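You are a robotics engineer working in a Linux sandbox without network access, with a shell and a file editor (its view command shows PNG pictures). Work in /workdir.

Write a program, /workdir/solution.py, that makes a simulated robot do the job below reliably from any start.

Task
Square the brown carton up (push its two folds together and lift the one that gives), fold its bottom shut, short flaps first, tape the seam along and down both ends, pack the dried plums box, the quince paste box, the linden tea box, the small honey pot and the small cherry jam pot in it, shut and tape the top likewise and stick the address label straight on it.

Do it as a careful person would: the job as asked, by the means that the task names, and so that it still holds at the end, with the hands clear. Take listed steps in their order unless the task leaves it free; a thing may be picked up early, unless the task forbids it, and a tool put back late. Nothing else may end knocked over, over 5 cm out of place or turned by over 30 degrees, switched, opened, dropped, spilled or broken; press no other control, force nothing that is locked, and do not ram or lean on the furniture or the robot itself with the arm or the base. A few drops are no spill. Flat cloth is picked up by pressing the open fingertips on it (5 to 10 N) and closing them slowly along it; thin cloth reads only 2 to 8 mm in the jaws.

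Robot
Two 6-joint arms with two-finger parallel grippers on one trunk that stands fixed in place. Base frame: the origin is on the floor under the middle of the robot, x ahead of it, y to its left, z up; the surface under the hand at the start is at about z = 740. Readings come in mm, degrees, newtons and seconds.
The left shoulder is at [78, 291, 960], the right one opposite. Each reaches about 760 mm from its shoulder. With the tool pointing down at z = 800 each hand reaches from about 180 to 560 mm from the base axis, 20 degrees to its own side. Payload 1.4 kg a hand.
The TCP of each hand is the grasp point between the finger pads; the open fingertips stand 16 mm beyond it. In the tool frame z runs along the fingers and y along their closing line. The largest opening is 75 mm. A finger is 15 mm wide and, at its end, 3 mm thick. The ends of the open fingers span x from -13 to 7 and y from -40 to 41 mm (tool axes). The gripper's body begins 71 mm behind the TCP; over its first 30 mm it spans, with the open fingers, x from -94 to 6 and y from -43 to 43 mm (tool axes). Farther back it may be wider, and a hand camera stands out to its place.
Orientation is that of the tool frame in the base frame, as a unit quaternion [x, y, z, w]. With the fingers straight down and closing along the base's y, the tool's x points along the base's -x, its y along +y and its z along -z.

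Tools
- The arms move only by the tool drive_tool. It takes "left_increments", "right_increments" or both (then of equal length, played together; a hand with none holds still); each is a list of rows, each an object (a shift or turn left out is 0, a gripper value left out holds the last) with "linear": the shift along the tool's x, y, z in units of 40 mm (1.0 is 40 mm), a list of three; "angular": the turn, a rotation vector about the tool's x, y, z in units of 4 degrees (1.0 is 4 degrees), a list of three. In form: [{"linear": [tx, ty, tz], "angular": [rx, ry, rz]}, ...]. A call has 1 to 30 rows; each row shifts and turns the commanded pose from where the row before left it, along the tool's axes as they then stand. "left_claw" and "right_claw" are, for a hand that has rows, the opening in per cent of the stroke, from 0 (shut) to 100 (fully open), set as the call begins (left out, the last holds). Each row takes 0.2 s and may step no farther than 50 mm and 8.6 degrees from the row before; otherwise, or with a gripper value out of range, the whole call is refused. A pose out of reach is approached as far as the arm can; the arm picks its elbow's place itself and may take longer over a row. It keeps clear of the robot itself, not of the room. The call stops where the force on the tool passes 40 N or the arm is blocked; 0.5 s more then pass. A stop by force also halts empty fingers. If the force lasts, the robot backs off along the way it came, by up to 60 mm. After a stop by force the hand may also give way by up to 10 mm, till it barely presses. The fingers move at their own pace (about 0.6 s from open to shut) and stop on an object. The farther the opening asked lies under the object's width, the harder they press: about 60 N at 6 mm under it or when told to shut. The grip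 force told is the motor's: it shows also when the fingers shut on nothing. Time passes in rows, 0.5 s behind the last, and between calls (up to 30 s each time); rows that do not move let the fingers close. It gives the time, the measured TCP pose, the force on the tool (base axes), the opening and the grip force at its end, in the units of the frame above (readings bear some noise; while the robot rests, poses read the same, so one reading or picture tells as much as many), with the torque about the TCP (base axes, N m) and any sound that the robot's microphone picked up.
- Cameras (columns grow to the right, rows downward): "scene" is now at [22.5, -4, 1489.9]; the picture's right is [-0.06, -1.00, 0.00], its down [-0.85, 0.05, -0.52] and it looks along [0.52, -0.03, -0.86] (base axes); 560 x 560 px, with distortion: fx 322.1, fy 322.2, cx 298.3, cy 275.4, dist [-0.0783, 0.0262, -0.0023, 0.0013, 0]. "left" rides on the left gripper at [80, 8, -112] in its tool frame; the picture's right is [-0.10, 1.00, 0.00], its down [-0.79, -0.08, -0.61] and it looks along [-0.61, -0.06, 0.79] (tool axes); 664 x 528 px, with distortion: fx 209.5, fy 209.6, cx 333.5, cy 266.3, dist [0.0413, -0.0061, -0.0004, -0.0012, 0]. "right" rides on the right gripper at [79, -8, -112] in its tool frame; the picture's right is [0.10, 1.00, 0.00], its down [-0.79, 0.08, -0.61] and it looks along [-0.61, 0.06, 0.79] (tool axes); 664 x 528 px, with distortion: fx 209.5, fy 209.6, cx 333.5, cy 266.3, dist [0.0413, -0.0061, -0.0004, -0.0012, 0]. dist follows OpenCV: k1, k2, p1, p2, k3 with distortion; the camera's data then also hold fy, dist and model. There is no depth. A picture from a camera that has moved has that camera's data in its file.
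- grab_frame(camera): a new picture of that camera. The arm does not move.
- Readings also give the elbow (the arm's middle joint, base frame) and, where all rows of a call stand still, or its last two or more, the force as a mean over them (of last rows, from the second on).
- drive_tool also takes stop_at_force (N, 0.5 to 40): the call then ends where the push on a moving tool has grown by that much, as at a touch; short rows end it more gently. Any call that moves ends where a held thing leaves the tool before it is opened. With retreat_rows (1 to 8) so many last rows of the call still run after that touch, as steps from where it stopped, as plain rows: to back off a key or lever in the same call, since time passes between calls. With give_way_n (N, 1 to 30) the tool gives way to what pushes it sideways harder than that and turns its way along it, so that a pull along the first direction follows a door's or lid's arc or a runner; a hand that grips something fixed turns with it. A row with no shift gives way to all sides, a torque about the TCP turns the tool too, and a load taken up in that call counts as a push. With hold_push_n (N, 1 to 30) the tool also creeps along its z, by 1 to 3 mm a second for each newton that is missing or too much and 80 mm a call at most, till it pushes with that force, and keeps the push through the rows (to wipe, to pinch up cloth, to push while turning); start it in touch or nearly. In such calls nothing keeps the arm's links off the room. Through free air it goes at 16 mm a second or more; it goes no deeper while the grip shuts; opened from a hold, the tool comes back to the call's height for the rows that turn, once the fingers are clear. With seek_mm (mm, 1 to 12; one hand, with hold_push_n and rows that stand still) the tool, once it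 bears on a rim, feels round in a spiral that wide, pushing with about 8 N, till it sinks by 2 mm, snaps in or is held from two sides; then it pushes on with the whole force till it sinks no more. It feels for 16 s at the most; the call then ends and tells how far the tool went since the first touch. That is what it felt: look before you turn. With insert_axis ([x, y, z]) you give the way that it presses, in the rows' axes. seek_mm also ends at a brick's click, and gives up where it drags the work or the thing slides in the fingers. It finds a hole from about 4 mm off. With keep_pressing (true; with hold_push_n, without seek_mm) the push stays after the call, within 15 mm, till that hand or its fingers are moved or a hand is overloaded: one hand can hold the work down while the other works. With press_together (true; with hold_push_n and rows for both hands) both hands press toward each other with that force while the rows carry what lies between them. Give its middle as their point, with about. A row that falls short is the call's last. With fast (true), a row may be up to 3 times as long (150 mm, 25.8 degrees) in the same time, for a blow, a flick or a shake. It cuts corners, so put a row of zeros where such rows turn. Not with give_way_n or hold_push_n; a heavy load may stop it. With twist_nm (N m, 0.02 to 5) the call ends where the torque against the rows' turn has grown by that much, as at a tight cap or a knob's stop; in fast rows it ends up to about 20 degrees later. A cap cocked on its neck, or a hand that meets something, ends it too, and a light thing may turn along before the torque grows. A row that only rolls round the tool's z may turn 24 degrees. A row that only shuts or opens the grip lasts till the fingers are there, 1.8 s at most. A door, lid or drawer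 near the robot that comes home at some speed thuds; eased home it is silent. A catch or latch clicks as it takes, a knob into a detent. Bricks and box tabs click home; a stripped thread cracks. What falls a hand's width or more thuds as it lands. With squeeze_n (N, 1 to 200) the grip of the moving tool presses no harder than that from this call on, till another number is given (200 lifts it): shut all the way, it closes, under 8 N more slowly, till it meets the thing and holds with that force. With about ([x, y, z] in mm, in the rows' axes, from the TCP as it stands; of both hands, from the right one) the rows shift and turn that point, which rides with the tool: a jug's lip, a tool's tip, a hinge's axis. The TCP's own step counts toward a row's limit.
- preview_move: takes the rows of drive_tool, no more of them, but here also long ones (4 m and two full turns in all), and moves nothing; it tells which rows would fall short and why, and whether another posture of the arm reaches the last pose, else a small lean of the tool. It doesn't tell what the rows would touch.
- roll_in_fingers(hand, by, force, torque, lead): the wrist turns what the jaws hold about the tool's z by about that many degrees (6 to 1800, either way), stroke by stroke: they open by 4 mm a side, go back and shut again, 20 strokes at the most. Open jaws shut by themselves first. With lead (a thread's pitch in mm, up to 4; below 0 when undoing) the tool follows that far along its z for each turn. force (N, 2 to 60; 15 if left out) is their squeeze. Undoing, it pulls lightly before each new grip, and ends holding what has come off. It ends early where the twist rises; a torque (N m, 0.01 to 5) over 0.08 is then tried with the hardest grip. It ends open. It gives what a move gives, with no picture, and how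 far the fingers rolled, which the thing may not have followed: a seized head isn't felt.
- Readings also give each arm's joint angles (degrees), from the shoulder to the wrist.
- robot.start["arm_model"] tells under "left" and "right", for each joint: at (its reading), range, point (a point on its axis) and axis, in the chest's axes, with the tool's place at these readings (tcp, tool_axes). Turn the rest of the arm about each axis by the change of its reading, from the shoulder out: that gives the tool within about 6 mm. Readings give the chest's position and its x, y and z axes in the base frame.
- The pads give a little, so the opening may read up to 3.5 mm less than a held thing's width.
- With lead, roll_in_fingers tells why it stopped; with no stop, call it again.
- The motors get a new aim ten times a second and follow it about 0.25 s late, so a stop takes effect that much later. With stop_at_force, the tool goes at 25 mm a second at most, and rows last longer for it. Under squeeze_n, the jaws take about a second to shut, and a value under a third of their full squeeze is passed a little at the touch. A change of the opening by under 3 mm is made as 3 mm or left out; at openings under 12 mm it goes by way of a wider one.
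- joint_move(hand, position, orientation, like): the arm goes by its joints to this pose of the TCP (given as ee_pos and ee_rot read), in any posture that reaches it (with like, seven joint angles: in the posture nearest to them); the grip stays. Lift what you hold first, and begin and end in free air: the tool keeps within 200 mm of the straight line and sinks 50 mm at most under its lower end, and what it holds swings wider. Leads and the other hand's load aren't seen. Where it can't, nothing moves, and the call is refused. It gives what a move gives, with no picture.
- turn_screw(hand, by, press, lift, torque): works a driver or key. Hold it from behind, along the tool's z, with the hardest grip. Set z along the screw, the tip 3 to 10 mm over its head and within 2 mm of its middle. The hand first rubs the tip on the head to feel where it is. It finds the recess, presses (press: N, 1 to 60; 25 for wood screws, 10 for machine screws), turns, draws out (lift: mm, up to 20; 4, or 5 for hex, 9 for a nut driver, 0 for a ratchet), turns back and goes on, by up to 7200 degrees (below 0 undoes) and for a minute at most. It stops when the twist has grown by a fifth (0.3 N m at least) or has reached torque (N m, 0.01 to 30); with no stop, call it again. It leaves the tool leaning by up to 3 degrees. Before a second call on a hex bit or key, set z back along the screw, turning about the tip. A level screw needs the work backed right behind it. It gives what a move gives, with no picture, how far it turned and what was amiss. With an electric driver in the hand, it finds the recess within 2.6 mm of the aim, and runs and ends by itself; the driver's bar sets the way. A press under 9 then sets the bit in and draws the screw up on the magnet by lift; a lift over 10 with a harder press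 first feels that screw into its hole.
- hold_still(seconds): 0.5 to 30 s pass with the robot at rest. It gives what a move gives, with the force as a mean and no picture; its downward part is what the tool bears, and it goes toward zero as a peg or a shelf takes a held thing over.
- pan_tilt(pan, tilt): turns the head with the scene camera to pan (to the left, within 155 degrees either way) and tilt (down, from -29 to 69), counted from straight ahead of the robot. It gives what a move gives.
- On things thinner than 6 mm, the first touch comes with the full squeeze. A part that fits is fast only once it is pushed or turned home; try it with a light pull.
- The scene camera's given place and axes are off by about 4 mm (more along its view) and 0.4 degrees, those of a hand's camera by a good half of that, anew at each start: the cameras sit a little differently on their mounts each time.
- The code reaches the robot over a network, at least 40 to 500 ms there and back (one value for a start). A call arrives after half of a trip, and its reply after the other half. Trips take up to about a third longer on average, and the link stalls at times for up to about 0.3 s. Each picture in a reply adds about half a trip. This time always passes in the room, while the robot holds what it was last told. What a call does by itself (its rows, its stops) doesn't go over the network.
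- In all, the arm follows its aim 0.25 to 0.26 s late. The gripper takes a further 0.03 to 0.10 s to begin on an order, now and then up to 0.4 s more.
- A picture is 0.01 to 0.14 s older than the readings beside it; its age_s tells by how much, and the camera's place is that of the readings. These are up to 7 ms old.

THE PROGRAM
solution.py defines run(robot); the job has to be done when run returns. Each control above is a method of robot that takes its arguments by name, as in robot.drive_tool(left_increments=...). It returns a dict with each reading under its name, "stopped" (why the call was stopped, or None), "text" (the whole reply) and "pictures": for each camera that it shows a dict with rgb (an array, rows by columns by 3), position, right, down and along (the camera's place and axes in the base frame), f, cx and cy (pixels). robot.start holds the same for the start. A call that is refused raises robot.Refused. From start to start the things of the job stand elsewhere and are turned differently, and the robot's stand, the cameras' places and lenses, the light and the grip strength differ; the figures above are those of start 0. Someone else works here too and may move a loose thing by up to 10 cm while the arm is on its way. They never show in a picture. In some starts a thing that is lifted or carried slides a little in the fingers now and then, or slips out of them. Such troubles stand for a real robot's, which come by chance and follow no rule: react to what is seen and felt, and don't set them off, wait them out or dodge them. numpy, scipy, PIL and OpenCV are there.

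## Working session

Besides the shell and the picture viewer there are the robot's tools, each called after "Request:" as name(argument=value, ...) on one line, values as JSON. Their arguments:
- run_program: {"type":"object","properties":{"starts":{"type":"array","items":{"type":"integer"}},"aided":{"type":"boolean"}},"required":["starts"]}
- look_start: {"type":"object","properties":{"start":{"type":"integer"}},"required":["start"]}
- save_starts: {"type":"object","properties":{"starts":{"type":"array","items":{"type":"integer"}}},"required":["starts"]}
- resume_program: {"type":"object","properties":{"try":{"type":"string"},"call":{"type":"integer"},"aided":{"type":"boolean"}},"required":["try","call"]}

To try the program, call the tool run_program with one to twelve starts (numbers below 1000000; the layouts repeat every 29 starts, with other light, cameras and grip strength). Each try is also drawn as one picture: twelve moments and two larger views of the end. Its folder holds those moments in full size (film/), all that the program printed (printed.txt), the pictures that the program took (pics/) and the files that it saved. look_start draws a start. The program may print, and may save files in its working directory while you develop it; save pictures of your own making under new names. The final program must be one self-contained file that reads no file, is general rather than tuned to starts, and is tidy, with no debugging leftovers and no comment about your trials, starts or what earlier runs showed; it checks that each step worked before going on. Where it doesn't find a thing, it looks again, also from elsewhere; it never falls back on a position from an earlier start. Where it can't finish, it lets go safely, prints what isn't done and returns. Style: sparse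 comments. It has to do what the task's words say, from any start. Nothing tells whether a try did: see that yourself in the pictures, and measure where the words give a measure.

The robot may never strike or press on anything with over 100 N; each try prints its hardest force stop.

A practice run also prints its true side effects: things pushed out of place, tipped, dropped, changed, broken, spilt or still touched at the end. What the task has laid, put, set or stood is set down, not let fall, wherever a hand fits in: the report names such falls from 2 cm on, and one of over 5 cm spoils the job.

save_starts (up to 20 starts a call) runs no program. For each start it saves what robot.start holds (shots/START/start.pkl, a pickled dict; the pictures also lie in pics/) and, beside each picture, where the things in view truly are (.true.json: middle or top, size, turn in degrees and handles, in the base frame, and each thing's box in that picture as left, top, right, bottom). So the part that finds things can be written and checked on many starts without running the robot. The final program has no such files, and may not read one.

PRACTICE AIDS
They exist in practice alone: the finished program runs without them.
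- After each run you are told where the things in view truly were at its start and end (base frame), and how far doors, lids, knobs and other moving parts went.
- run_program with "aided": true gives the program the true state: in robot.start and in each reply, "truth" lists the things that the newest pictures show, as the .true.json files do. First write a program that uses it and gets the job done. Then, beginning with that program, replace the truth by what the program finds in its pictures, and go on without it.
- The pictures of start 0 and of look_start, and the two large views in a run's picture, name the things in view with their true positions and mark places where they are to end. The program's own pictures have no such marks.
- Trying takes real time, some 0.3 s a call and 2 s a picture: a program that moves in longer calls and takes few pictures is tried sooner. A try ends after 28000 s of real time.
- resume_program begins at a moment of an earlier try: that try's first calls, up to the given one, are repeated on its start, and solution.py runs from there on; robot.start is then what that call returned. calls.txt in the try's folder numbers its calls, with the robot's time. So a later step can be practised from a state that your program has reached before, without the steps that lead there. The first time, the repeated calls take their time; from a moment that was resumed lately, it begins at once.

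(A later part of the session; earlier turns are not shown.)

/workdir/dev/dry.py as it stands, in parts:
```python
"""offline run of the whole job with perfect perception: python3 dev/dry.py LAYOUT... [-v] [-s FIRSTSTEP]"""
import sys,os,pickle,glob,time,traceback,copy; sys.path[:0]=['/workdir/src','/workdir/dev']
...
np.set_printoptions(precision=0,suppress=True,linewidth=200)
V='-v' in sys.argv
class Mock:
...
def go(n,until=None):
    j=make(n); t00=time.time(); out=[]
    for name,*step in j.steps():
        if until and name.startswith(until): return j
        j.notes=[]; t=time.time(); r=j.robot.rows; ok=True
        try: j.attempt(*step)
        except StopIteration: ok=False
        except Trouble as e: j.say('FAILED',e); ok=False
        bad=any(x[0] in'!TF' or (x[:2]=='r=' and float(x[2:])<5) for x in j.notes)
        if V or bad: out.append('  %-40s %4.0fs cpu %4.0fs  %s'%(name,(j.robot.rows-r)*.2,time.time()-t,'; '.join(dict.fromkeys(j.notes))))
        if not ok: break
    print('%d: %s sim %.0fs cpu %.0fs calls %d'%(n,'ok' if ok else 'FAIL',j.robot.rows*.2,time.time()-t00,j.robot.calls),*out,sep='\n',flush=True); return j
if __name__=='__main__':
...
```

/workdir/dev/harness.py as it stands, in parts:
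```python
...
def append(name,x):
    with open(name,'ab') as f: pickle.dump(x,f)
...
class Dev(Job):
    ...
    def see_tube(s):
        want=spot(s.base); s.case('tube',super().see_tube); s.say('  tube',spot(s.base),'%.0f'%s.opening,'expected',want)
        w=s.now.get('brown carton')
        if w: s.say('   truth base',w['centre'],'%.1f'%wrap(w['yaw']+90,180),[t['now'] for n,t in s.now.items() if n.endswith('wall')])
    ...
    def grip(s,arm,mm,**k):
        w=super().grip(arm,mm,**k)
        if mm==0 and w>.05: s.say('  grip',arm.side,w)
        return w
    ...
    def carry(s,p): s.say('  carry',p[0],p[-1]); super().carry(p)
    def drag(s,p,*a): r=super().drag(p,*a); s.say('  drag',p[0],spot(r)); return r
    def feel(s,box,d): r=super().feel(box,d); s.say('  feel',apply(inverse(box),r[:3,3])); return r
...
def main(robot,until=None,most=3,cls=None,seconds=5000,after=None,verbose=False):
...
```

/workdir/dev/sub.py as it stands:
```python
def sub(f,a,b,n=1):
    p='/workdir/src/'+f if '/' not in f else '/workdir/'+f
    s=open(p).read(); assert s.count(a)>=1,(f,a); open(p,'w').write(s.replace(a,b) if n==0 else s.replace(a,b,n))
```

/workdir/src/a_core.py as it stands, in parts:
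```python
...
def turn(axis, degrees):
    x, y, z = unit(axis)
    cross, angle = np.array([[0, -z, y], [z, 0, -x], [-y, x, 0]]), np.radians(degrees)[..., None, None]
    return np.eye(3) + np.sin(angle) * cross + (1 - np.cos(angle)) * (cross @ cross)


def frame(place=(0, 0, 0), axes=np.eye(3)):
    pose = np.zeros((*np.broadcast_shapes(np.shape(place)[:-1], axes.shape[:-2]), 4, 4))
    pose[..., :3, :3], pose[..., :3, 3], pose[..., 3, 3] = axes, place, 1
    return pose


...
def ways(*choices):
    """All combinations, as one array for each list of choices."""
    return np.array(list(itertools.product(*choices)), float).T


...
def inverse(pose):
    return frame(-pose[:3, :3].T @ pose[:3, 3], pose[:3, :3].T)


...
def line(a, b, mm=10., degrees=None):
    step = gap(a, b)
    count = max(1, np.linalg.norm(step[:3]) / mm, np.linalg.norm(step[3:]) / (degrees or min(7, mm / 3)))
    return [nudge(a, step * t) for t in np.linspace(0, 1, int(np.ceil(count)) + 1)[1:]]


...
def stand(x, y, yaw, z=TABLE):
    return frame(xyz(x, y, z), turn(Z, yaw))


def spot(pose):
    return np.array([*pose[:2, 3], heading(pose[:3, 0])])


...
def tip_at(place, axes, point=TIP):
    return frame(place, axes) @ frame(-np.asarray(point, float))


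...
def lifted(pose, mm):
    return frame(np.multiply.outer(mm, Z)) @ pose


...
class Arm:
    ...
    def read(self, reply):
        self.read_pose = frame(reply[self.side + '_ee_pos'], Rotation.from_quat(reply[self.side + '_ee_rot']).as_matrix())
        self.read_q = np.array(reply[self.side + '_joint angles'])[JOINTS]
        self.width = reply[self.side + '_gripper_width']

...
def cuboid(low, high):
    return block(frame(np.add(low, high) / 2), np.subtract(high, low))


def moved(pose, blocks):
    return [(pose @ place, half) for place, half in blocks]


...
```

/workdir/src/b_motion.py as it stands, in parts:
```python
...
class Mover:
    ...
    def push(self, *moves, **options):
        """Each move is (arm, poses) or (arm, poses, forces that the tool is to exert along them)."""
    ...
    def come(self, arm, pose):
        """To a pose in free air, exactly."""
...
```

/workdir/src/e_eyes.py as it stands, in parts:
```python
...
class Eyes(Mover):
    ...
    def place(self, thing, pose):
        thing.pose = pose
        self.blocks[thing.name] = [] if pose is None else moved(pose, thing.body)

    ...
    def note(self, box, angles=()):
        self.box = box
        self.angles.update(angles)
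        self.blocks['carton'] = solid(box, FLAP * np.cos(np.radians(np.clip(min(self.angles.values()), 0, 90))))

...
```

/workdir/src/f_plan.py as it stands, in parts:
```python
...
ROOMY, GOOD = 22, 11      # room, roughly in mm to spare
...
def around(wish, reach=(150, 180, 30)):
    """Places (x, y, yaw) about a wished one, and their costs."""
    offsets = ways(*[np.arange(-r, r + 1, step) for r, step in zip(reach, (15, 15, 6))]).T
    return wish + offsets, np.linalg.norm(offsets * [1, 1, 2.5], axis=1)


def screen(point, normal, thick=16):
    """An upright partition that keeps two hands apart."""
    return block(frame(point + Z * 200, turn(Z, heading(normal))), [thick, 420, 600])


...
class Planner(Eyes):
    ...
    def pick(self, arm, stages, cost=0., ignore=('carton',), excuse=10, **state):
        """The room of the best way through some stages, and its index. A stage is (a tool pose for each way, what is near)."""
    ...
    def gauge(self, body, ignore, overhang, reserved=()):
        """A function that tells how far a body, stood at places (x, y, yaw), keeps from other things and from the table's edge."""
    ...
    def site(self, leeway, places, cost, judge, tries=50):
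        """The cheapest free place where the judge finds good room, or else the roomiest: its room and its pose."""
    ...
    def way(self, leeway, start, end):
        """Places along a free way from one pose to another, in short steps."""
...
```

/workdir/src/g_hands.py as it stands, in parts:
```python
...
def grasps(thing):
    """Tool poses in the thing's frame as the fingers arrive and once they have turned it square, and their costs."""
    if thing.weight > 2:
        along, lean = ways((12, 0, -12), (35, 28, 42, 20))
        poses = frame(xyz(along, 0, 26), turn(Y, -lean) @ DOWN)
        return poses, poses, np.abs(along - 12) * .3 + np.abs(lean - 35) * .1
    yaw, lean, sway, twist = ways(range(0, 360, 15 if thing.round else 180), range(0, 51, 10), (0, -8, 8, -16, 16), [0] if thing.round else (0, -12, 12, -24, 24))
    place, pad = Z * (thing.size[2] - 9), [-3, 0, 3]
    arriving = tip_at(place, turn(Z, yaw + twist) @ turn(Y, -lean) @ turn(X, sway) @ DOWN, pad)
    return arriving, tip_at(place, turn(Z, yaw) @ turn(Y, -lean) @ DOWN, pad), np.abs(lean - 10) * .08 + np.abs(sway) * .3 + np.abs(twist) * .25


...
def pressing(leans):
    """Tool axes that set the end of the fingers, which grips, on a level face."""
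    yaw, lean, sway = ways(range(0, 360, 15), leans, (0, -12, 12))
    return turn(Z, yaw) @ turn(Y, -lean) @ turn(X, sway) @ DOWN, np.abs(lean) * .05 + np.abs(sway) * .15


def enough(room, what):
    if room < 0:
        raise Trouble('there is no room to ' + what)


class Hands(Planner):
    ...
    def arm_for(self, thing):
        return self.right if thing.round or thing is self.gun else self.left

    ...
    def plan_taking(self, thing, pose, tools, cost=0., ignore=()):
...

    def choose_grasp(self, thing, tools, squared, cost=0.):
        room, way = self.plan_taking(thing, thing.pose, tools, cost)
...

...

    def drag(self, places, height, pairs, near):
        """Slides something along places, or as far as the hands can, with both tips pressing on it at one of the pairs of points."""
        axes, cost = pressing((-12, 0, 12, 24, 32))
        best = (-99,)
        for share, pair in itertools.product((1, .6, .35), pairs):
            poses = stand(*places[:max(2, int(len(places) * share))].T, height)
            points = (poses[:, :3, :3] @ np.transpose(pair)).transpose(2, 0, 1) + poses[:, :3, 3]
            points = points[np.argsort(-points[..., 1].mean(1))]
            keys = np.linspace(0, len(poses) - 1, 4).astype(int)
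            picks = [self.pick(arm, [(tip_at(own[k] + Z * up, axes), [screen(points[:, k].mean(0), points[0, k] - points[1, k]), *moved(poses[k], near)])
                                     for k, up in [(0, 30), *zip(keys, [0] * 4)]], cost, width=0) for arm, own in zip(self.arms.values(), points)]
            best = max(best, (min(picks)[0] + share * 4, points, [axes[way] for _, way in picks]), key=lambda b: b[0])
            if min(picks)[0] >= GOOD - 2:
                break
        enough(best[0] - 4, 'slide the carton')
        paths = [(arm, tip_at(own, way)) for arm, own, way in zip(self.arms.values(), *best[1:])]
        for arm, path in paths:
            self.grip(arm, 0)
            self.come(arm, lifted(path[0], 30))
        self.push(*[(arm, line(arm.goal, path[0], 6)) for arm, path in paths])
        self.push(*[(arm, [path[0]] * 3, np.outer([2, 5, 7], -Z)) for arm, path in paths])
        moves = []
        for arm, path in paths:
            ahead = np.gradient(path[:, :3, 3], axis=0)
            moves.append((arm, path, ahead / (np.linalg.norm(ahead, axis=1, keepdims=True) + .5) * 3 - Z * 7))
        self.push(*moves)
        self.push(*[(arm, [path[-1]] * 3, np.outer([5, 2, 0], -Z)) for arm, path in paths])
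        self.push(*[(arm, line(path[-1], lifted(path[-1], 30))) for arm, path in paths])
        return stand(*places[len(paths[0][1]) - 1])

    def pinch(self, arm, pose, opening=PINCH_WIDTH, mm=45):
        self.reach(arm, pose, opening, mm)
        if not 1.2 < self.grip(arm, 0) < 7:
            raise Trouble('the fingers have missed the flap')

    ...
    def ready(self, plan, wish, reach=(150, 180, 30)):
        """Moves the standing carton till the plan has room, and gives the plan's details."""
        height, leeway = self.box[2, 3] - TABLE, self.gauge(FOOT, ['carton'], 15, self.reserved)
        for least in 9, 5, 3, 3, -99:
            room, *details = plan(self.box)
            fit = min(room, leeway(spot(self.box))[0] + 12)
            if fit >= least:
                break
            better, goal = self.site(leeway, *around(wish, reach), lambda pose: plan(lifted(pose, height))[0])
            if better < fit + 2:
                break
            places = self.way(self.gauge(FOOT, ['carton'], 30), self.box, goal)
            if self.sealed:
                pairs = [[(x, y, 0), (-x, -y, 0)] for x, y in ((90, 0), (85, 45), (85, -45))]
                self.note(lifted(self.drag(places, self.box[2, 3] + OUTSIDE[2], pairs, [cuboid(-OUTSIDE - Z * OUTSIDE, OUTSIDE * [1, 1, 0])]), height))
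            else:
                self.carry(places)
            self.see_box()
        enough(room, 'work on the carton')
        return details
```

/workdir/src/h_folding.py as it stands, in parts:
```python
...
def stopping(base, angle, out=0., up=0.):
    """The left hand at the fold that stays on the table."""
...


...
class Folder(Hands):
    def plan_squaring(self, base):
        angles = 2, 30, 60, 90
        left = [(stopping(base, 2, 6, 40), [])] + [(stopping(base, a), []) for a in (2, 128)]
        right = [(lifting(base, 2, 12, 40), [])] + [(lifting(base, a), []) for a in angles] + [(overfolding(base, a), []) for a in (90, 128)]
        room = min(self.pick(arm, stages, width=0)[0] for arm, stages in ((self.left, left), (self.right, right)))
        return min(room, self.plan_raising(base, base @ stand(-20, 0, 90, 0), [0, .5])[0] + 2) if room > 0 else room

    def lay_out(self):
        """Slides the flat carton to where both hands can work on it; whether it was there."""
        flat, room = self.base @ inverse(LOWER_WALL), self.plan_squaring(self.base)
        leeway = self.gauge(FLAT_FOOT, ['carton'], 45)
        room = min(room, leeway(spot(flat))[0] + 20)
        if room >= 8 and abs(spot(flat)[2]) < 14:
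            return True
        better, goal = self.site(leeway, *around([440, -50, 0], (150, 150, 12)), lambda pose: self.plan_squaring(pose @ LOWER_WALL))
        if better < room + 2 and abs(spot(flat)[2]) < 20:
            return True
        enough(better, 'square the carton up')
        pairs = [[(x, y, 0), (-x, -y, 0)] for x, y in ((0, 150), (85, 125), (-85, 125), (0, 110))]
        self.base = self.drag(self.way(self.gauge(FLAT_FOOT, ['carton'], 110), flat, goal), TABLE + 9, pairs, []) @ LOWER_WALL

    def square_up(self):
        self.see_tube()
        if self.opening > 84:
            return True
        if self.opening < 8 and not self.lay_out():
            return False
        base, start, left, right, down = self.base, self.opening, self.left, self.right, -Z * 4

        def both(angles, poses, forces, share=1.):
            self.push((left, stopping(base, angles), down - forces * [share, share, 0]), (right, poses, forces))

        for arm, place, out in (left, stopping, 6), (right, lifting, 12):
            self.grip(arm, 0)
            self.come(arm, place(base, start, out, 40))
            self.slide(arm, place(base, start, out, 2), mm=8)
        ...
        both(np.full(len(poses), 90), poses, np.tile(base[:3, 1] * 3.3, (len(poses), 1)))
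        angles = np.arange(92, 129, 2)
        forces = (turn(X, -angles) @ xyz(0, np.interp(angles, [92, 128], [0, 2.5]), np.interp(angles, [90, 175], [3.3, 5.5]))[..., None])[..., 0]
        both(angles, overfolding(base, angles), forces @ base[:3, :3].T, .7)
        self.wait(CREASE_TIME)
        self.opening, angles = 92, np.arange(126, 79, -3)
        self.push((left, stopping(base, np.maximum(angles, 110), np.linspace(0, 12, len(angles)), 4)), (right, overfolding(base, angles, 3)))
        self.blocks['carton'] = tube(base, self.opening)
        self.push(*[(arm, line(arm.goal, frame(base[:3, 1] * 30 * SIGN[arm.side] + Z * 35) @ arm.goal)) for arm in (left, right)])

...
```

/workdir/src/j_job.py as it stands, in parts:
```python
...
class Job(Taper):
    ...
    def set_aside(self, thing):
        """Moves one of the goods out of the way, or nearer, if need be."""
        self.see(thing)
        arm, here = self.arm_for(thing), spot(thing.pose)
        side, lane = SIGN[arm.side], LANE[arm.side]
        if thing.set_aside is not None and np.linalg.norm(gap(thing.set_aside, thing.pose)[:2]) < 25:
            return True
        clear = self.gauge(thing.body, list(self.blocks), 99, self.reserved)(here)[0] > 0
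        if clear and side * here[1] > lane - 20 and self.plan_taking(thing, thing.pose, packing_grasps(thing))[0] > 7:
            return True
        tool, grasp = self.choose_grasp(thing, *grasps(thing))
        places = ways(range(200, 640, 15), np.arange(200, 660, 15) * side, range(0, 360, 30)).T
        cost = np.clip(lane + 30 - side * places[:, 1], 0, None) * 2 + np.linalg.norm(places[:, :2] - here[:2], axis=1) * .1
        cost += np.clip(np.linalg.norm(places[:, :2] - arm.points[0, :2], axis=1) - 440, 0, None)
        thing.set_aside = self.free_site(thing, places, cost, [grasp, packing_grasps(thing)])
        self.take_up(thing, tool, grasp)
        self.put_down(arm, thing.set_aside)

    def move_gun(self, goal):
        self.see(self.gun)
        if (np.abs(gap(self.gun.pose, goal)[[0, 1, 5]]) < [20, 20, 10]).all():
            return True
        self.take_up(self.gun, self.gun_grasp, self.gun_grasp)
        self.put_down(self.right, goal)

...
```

View /workdir/dev/m.png

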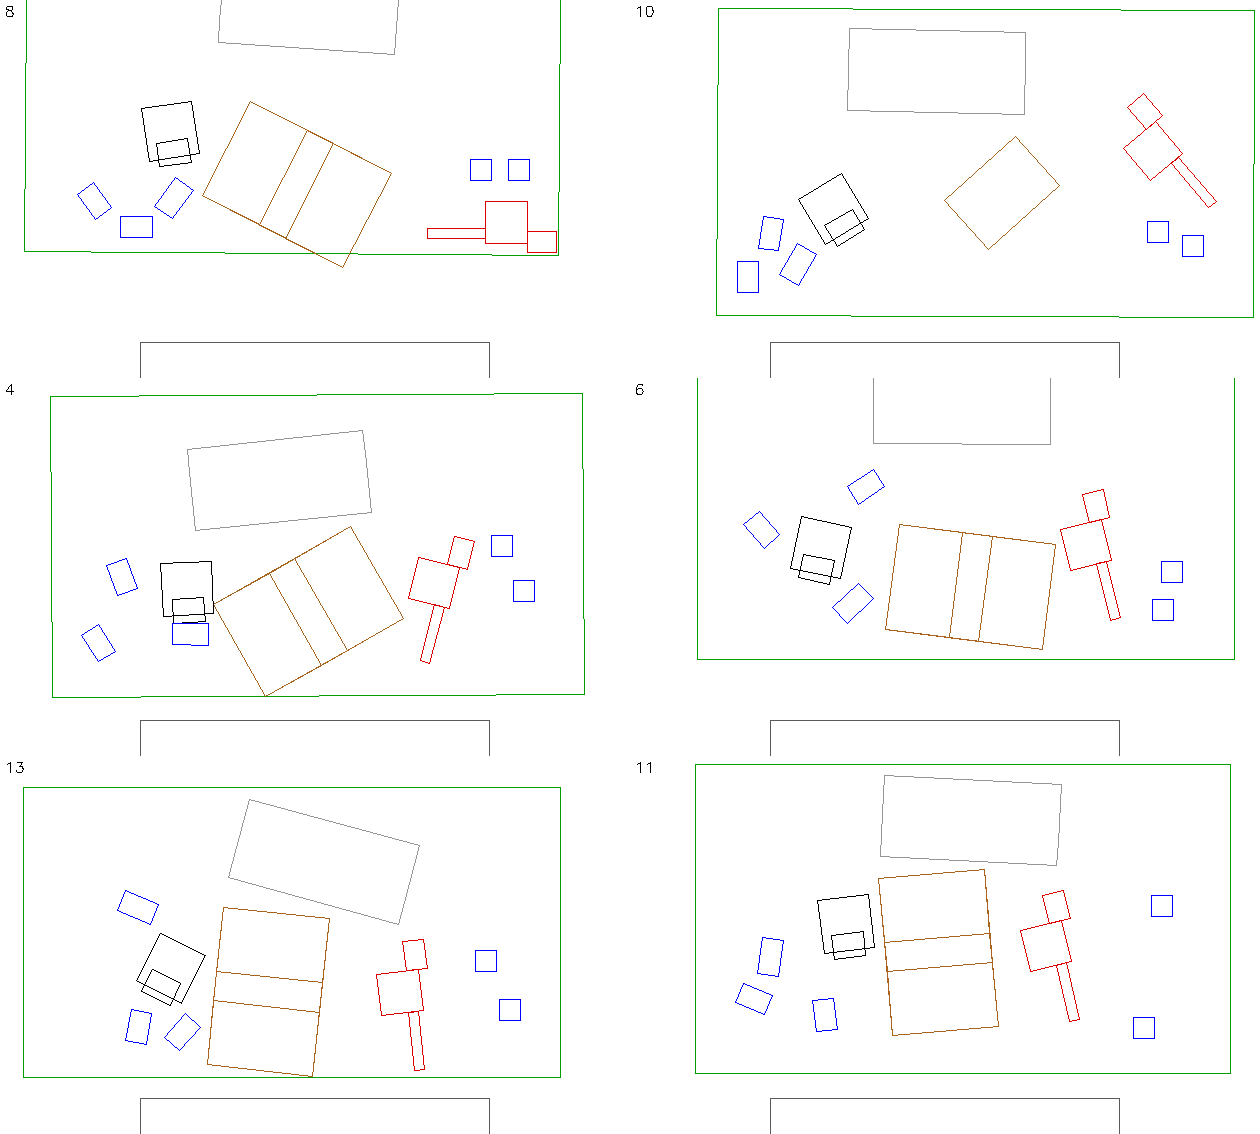

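```bash
cd /workdir; export OMP_NUM_THREADS=1 OPENBLAS_NUM_THREADS=1; python3 - <<'EOF'
import sys,re; sys.path[:0]=['/workdir/dev']
from sub import sub
sub('g_hands.py',"""        along, lean = ways((12, 0, -12), (35, 28, 42, 20))
        poses = frame(xyz(along, 0, 26), turn(Y, -lean) @ DOWN)
        return poses, poses, np.abs(along - 12) * .3 + np.abs(lean - 35) * .1""","""        along, lean = ways((12, 4, -4, -12), (35, 28, 42, 50, 20, 12, 4))
        poses = frame(xyz(along, 0, 26), turn(Y, -lean) @ DOWN)
        return poses, poses, np.abs(along - 12) * .3 + np.abs(lean - 35) * .1""")
s=open('src/g_hands.py').read()
a=s.index('    def drag('); b=s.index('    def pinch(')
s=s[:a]+'''    def drag(self, arms, places, height, holds, near=(), ignore=('carton',)):
        """Slides something along places, or as far as the hands can, with their tips pressing on it at one of the sets of points."""
        axes, cost = pressing((-12, 0, 12, 24, 32) + (38, 44) * (len(arms) == 1))
        best = (-99,)
        for share, hold in itertools.product((1, .6, .35), holds):
            poses = stand(*places[:max(2, int(len(places) * share))].T, height)
            points = (poses[:, :3, :3] @ np.transpose(hold)).transpose(2, 0, 1) + poses[:, :3, 3]
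            points = points[np.argsort(-points[..., 1].mean(1))]
            keys = [(0, 30)] + [(k, 0) for k in np.linspace(0, len(poses) - 1, 4).astype(int)]
            nears = [moved(poses[k], near) + [screen(points[:, k].mean(0), points[0, k] - points[-1, k])] * (len(arms) - 1) for k, _ in keys]
            picks = [self.pick(arm, [(tip_at(own[k] + Z * up, axes), blocks) for (k, up), blocks in zip(keys, nears)], cost, ignore, width=0)
                     for arm, own in zip(arms, points)]
            best = max(best, (min(picks)[0] + share * 4, points, [axes[way] for _, way in picks]), key=lambda b: b[0])
            if min(picks)[0] >= GOOD - 2:
                break
        enough(best[0] - 4, 'slide the ' + ignore[0])
        paths = [(arm, tip_at(own, way)) for arm, own, way in zip(arms, *best[1:])]
        for arm, path in paths:
            self.grip(arm, 0)
            self.come(arm, lifted(path[0], 30))
        self.push(*[(arm, line(arm.goal, path[0], 6)) for arm, path in paths])
        self.push(*[(arm, [path[0]] * 3, np.outer([2, 5, 7], -Z)) for arm, path in paths])
        moves = []
        for arm, path in paths:
            ahead = np.gradient(path[:, :3, 3], axis=0)
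            moves.append((arm, path, ahead / (np.linalg.norm(ahead, axis=1, keepdims=True) + .5) * 4 - Z * 7))
        self.push(*moves)
        self.push(*[(arm, [path[-1]] * 3, np.outer([5, 2, 0], -Z)) for arm, path in paths])
        self.push(*[(arm, line(path[-1], lifted(path[-1], 30))) for arm, path in paths])
        return stand(*places[len(paths[0][1]) - 1])

    def coax(self, thing):
        """Slides a thing that the fingers cannot get round to where they can."""
        def judge(pose):
            if leeway(np.linspace(here, spot(pose), 12)).min() < min(leeway(here)[0] - 3, 6):
                return -10
            return min(self.plan_taking(thing, frame(short * (thing.pose - pose)[:3, 3]) @ pose, grasps(thing)[0])[0] for short in (0, .3))

        here, leeway = spot(thing.pose), self.gauge(thing.body, [thing.name], -10)
        room, goal = self.site(leeway, *around(here, (120, 120, 0)), judge, 80)
        enough(room, 'take the ' + thing.name)
        holds = [[(x, 0, 0)] for x in (0, 12, -12)]
        self.place(thing, self.drag([self.arm_for(thing)], np.linspace(here, spot(goal), 16), TABLE + thing.size[2], holds, ignore=[thing.name]))

'''+s[b:]
open('src/g_hands.py','w').write(s)
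sub('g_hands.py',"""                self.note(lifted(self.drag(places, self.box[2, 3] + OUTSIDE[2], pairs, [cuboid(-OUTSIDE - Z * OUTSIDE, OUTSIDE * [1, 1, 0])]), height))""",
"""                body = [cuboid(-OUTSIDE - Z * OUTSIDE, OUTSIDE * [1, 1, 0])]
                self.note(lifted(self.drag([self.left, self.right], places, self.box[2, 3] + OUTSIDE[2], pairs, body), height))""")
s=open('src/h_folding.py').read()
a=s.index('    def lay_out('); b=s.index('    def square_up(')
s=s[:a]+'''    def lay_out(self):
        """Slides the flat carton to where both hands can work on it."""
        leeway = self.gauge(FLAT_FOOT, ['carton'], 70)
        for least in 8, 6, 4, 3, 3:
            flat = self.base @ inverse(LOWER_WALL)
            room = min(self.plan_squaring(self.base), leeway(spot(flat))[0] + 20) - 99 * (abs(spot(flat)[2]) > 20)
            if room >= least or self.opening > 8:
                return
            better, goal = self.site(leeway, *around([450, -70, 0], (150, 150, 12)), lambda pose: self.plan_squaring(pose @ LOWER_WALL))
            if better < room + 2:
                break
            enough(better, 'square the carton up')
            pairs = [[(x, y, 0), (-x, -y, 0)] for x, y in ((0, 150), (85, 125), (-85, 125), (105, 70), (-105, 70), (105, 0))]
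            self.base = self.drag([self.left, self.right], self.way(self.gauge(FLAT_FOOT, ['carton'], 110), flat, goal), TABLE + 9, pairs) @ LOWER_WALL
            self.see_tube()
        enough(room, 'square the carton up')

'''+s[b:]
open('src/h_folding.py','w').write(s)
sub('h_folding.py',"""        if self.opening < 8 and not self.lay_out():
            return False
""","""        self.lay_out()
""")
sub('j_job.py',"""        tool, grasp = self.choose_grasp(thing, *grasps(thing))
        places""","""        if self.plan_taking(thing, thing.pose, grasps(thing)[0])[0] < 2:
            return self.coax(thing)
        tool, grasp = self.choose_grasp(thing, *grasps(thing))
        places""")
sub('j_job.py',"""[20, 20, 10]).all():
""","""[20, 20, 10]).all():
            self.reserved = []
""")
sub('dev/dry.py',"def drag(s,p,*a): r=super().drag(p,*a);","def drag(s,h,p,*a,**k): s.skip=k.get('ignore',()); r=super().drag(h,p,*a,**k);")
sub('dev/harness.py',"def drag(s,p,*a): r=super().drag(p,*a);","def drag(s,h,p,*a,**k): r=super().drag(h,p,*a,**k);")
sub('dev/dry.py',"""        if until and name.startswith(until): return j
""","""        if until and name.startswith(until): return j
        if UNTIL and name.startswith(UNTIL): break
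""")
sub('dev/dry.py',"V='-v' in sys.argv","V='-v' in sys.argv; UNTIL=sys.argv[sys.argv.index('-u')+1] if '-u' in sys.argv else None")
sub('dev/dry.py',"""    print('%d: %s sim""","""    if out or V: print('%d: %s sim""")
EOF
timeout 560 python3 dev/dry.py -u "fold the short" 2>&1 | cut -c1-260;  python3 dev/dry.py 4 6 8 11 13 -v -u "fold the short" 2>&1 | grep -v " 0s cpu    0s  $"| cut -c1-200
```

```text
8: ok sim 268s cpu 6s calls 77
  square the carton up                      100s cpu    1s  drag [480. -25.  12.]; ! square_up left dried plums box -3; ! square_up left dried plums box -6
11: ok sim 241s cpu 9s calls 68
  square the carton up                      102s cpu    3s  ! drag right self -11; drag [ 420. -115.   12.]
4: ok sim 263s cpu 9s calls 74
  find the things                             8s cpu    0s  
  find a place for the tape gun               0s cpu    1s  
  move the dried plums box out of the way    50s cpu    2s  drag [310. 296.  90.]; put [290. 350. 120.]
  move the honey pot out of the way          33s cpu    1s  put [ 410. -560. -120.]
  move the tape gun out of the way           32s cpu    1s  put [ 275. -535.   40.]
  square the carton up                       99s cpu    2s  drag [ 420. -115.  -12.]
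  stand the carton up                        40s cpu    4s  
8: ok sim 268s cpu 6s calls 77
  find the things                             8s cpu    0s  
  find a place for the tape gun               0s cpu    1s  
  move the honey pot out of the way          29s cpu    0s  put [ 545. -485.    0.]
  move the cherry jam pot out of the way     31s cpu    0s  put [ 545. -395.    0.]
  move the linden tea box out of the way     31s cpu    1s  put [410. 425.  90.]
  move the tape gun out of the way           32s cpu    1s  put [ 395. -355.  -90.]
  square the carton up                      100s cpu    1s  drag [480. -25.  12.]; ! square_up left dried plums box -3; ! square_up left dried plums box -6
  stand the carton up                        38s cpu    1s  
6: ok sim 326s cpu 19s calls 93
  find the things                             7s cpu    0s  
  find a place for the tape gun               0s cpu    1s  
  move the dried plums box out of the way    32s cpu    1s  put [395. 350. 150.]
  move the cherry jam pot out of the way     28s cpu    0s  put [ 365. -605.  -30.]
  move the quince paste box out of the way   33s cpu    1s  put [470. 440. -60.]
  move the linden tea box out of the way     60s cpu    2s  drag [691. 128. 124.]; put [ 365.  470. -120.]
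  move the tape gun out of the way           33s cpu    0s  put [ 530. -550.   50.]
  square the carton up                       95s cpu    2s  drag [ 420. -115.   12.]
  stand the carton up                        39s cpu   11s  
11: ok sim 241s cpu 10s calls 68
  find the things                             7s cpu    0s  
  find a place for the tape gun               0s cpu    1s  
  move the linden tea box out of the way     30s cpu    1s  put [335. 350. -30.]
  move the cherry jam pot out of the way     30s cpu    1s  put [ 455. -485.    0.]
  move the tape gun out of the way           31s cpu    0s  put [ 530. -580.   30.]
  square the carton up                      102s cpu    4s  ! drag right self -11; drag [ 420. -115.   12.]
  stand the carton up                        40s cpu    4s  
13: ok sim 313s cpu 19s calls 87
  find the things                             8s cpu    0s  
  find a place for the tape gun               0s cpu    1s  
  move the quince paste box out of the way   32s cpu    1s  put [290. 515. 150.]
  move the cherry jam pot out of the way     33s cpu    1s  put [ 230. -410.   90.]
  move the honey pot out of the way          32s cpu    0s  put [ 470. -380.  -90.]
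  move the dried plums box out of the way    32s cpu    1s  put [440. 500. -30.]
  move the tape gun out of the way           31s cpu    1s  put [ 260. -490.   10.]
  square the carton up                      105s cpu    2s  drag [ 390. -130.    0.]
  stand the carton up                        40s cpu   13s  
```

```bash
cd /workdir; export OMP_NUM_THREADS=1 OPENBLAS_NUM_THREADS=1; python3 - <<'EOF'
import sys,re; sys.path[:0]=['/workdir/dev']
from sub import sub
sub('g_hands.py',"np.linspace(0, len(poses) - 1, 4)","np.linspace(0, len(poses) - 1, 7)")
sub('h_folding.py',"[(stopping(base, 2, 6, 40), [])] + [(stopping(base, a), []) for a in (2, 128)]","[(stopping(base, *key), []) for key in ((2, 6, 40), (2,), (128,), (110, 12, 4), (110, 22, 45))]")
sub('h_folding.py',"frame(base[:3, 1] * 30 * SIGN[arm.side] + Z * 35) @ arm.goal)) for arm in (left, right)])","frame(base[:3, 1] * out + Z * 40) @ arm.goal)) for arm, out in ((left, 10), (right, -30))])")
EOF
cat > solution.py <<'EOF'
import sys; sys.path[:0]=['/workdir/src','/workdir/dev']
from harness import *
def run(robot): main(robot, until='stick', most=1)
EOF
python3 dev/dry.py 8 11 -u "fold the short"
```

```text
8: FAIL sim 131s cpu 4s calls 42
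  square the carton up                        0s cpu    0s  TROUBLE there is no room to square the carton up [('square_up', 91), ('lay_out', 81), ('enough', 37)]
11: ok sim 242s cpu 10s calls 68
  square the carton up                      103s cpu    4s  ! drag right self -11; drag [ 420. -115.   12.]
```

Request:
resume_program(try="078_start12", call=276, aided=true)

```text
start 12: the program ran to its end; ended at 795 s after 152 calls; force stops 0; side effects: sk parcel back bottom is still touched; picture: runs/080_start12/film.png
truly, at the start (base frame, mm): brown carton middle [440.0, 25.0, 742.0], turned -90.0 degrees; dried plums box middle [327.0, 244.0, 758.0], turned 77.0 degrees; brown carton inside top [395.0, 25.0, 818.0], turned -90.0 degrees; quince paste box middle [357.0, 420.0, 754.0], turned -6.0 degrees; linden tea box middle [530.0, 435.0, 760.0], turned -176.0 degrees; small honey pot middle [483.0, -488.0, 761.0], turned 83.0 degrees; small cherry jam pot middle [563.0, -473.0, 761.0], turned 130.0 degrees; address label middle [550.0, 240.0, 815.0], turned -90.0 degrees; red tape gun middle [456.0, -341.0, 769.0], turned 2.0 degrees; brown carton left bottom flap middle [355.0, 60.0, 748.0], turned to 0.0 degrees (shut 90.0, open 0.0); brown carton front bottom flap middle [351.0, 25.0, 742.0], turned to 0.0 degrees (shut 90.0, open 0.0); brown carton left wall middle [440.0, 60.0, 748.0], turned to 2.0 degrees (shut 90.0, open 0.0); brown carton right bottom flap middle [355.0, -160.0, 744.0], turned to -0.0 degrees (shut 90.0, open 0.0); brown carton left top flap middle [525.0, 60.0, 748.0], turned to 0.0 degrees (shut 90.0, open 0.0); brown carton back bottom flap middle [351.0, -125.0, 751.0], turned to 0.0 degrees (shut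 90.0, open 0.0); label feeder middle [576.0, 240.0, 777.0], turned -90.0 degrees
truly, at the end (base frame, mm): brown carton middle [429.0, -195.0, 866.0], turned -44.0 degrees; brown carton inside top [482.0, -139.0, 911.0], turned -44.0 degrees; linden tea box middle [530.0, 435.0, 760.0], turned -176.0 degrees; small honey pot middle [365.0, -619.0, 761.0], turned -8.0 degrees; small cherry jam pot middle [318.0, -439.0, 761.0], turned 40.0 degrees; address label middle [550.0, 240.0, 815.0], turned -90.0 degrees; brown carton left bottom flap middle [428.0, -88.0, 916.0], turned to 85.6 degrees (shut 90.0, open 0.0); brown carton back bottom flap middle [519.0, -100.0, 948.0], turned to 37.2 degrees (shut 90.0, open 0.0); brown carton left wall middle [401.0, -62.0, 866.0], turned to 89.9 degrees (shut 90.0, open 0.0); brown carton front bottom flap middle [445.0, -178.0, 947.0], turned to 37.4 degrees (shut 90.0, open 0.0); brown carton back wall middle [535.0, -83.0, 866.0], turned to 90.1 degrees (shut 90.0, open 0.0); brown carton right bottom flap middle [535.0, -190.0, 916.0], turned to 85.6 degrees (shut 90.0, open 0.0); brown carton left top flap middle [401.0, -62.0, 782.0], turned to 0.8 degrees (shut 90.0, open 0.0); brown carton back top flap middle [534.0, -84.0, 778.0], turned to 1.7 degrees (shut 90.0, open 0.0); brown carton front top flap middle [429.0, -194.0, 778.0], turned to 1.0 degrees (shut 90.0, open 0.0); brown carton right top flap middle [562.0, -216.0, 782.0], turned to -0.0 degrees (shut 90.0, open 0.0)
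truly, parts that move: brown carton left bottom flap turns from 90 (shut) to 0 (open) degrees: 0 at the start, 0 to 140.7 on the way, 85.6 at the end; brown carton front bottom flap turns from 90 (shut) to 0 (open) degrees: 0 at the start, -2.6 to 77.3 on the way, 37.4 at the end; brown carton left wall turns from 90 (shut) to 0 (open) degrees: 2 at the start, 2 to 90.2 on the way, 89.9 at the end; brown carton right bottom flap turns from 90 (shut) to 0 (open) degrees: -0 at the start, -0 to 139.6 on the way, 85.6 at the end; brown carton left top flap turns from 90 (shut) to 0 (open) degrees: 0 at the start, 0 to 0.9 on the way, 0.8 at the end; brown carton back bottom flap turns from 90 (shut) to 0 (open) degrees: 0 at the start, -13.7 to 37.3 on the way, 37.2 at the end; brown carton right top flap turns from 90 (shut) to 0 (open) degrees: -0 at the start, -0 to -0 on the way, -0 at the end; brown carton back wall turns from 90 (shut) to 0 (open) degrees: 88.7 at the start, 88.7 to 93 on the way, 90.1 at the end
GAVE UP at fold the other long flap of the bottom; troubles 2; sim 793 s, real 278 s
```

```bash
cd /workdir; cat runs/080_start12/log.txt | tail -60; wc -l src/*.py dev/*.py
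```

```text
resumed /workdir/runs/078_start12/marks.pkl 276
  277   491 MARK 9 stand the carton up
  278   491   tube [394.   45.7  12.8] 94 expected [394.1  44.9  12.8]
  288   516       r stand_up:146<attempt:192 [316.  41. 921.] err [ 4.  3. 13.  2. -2. -1.] lag 5
  290   519   grip right 2.6
  295   532 MARK 9 stand the carton up
  299   539   box [390.8 -69.3  99.6] [2, 1, -2, 2] expected [400. -70.  98.] [0, 0, 0, 0]
  299   539    truth  [388.0, -66.0] 98 rb=-0
  300   540 MARK 10 fold the short flaps of the bottom
  301   540   box [390.4 -69.2  99.2] [7, 1, -1, 2] expected [390.8 -69.3  99.6] [2, 1, -2, 2]
  301   540    truth  [388.0, -66.0] 98 rb=-0
  301   540   ready room 15
  317   585 MARK 10 fold the short flaps of the bottom
  324   600   box [392.3 -68.8  98.8] [77, 76, -2, 3] expected [390.4 -69.2  99.2] [78, 78, -1, 2]
  324   600    truth  [389.0, -66.0] 98 
  325   602 MARK 11 fold a long flap of the bottom
  326   602   box [392.3 -68.9  99. ] [75, 76, -3, 3] expected [392.3 -68.8  98.8] [77, 76, -2, 3]
  326   602    truth  [389.0, -66.0] 98 
  326   602   ready room 9
  339   625   grip left 2.6
  357   670 MARK 11 fold a long flap of the bottom
  361   678   box [394.2 -69.2  99.7] [87, 85, 37, 0] expected [392.3 -68.9  99. ] [86, 86, 40, 3]
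  361   678    truth  none
  362   680 MARK 12 fold the other long flap of the bottom
  363   680   box [394.3 -69.4  99.8] [87, 85, 37, 0] expected [394.2 -69.2  99.7] [87, 85, 37, 0]
  363   680    truth  none
  363   680   carry [394.3 -69.4  99.8] [ 490. -135.  132.]
  376   703   grip left 2.6
  381   715       l release:64<carry:188<ready:207<fold_long:205<att [525. -65. 983.] err [ -0.  -5. -15.   1.   1.  -0.] lag 16
  385   724   box [ 491.4 -137.4  133. ] [88, 85, 37, 0] expected [ 490. -135.  132.] [87, 85, 37, 0]
  385   724    truth  [489.0, -136.0] 132 
  385   724   ready room 13
  399   747   grip left 2.6
   TEXT 400 stopped in row 16 (left hand): the arm was blocked; the commanded pose is now the measured one
  400   751 TROUBLE Trouble('stopped in row 16 (left hand): the arm was blocked; the commanded pose is now the measured one') drive:67<push:90<turning:212<fold_long:222<attempt:192
  403   751    truth snap [490.0, -138.0] 133 bb=37 bt=1 bw=90 fb=38 ft=-0 lb=86 lt=1 lw=90 rb=86 rt=-0
  412   769 MARK 12 fold the other long flap of the bottom
  413   769   box [ 485.  -140.5  137.2] [89, 87, 35, 18] expected [ 491.4 -137.4  133. ] [88, 85, 37, 0]
  413   769    truth  [482.0, -139.0] 137 
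  413   769   ready room 13
  424   789   grip left 2.6
   TEXT 425 stopped in row 11 (left hand): the arm was blocked; the commanded pose is now the measured one
  425   793 TROUBLE Trouble('stopped in row 11 (left hand): the arm was blocked; the commanded pose is now the measured one') drive:67<push:90<turning:212<fold_long:222<attempt:192
  428   793    truth snap [482.0, -139.0] 136 bb=37 bt=2 bw=90 fb=37 ft=1 lb=86 lt=1 lw=90 rb=86 rt=-0
  428   793 END GAVE UP at fold the other long flap of the bottom
   355 src/a_core.py
   189 src/b_motion.py
    58 src/c_carton.py
   220 src/d_view.py
   313 src/e_eyes.py
   134 src/f_plan.py
   210 src/g_hands.py
   230 src/h_folding.py
   201 src/i_taping.py
   230 src/j_job.py
    71 dev/calfit.py
    17 dev/calmodel.py
    43 dev/calmodel2.py
    11 dev/cam.py
    83 dev/dry.py
    61 dev/ds.py
   121 dev/harness.py
    37 dev/kin.py
     6 dev/lay.py
    37 dev/layouts.py
    41 dev/lib0.py
    13 dev/mark.py
    16 dev/mont.py
    28 dev/old.py
    13 dev/ov.py
     9 dev/plot.py
    18 dev/psearch.py
     7 dev/q.py
     7 dev/q2.py
   381 dev/rig.py
   143 dev/rig0.py
    20 dev/s1.py
    18 dev/s2.py
    17 dev/s3.py
    22 dev/spy.py
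    98 dev/steps.py
     3 dev/sub.py
    12 dev/summ.py
     8 dev/ts2.py
    28 dev/tsearch.py
    16 dev/view.py
     5 dev/vs2.py
    35 dev/vsearch.py
  3585 total
```

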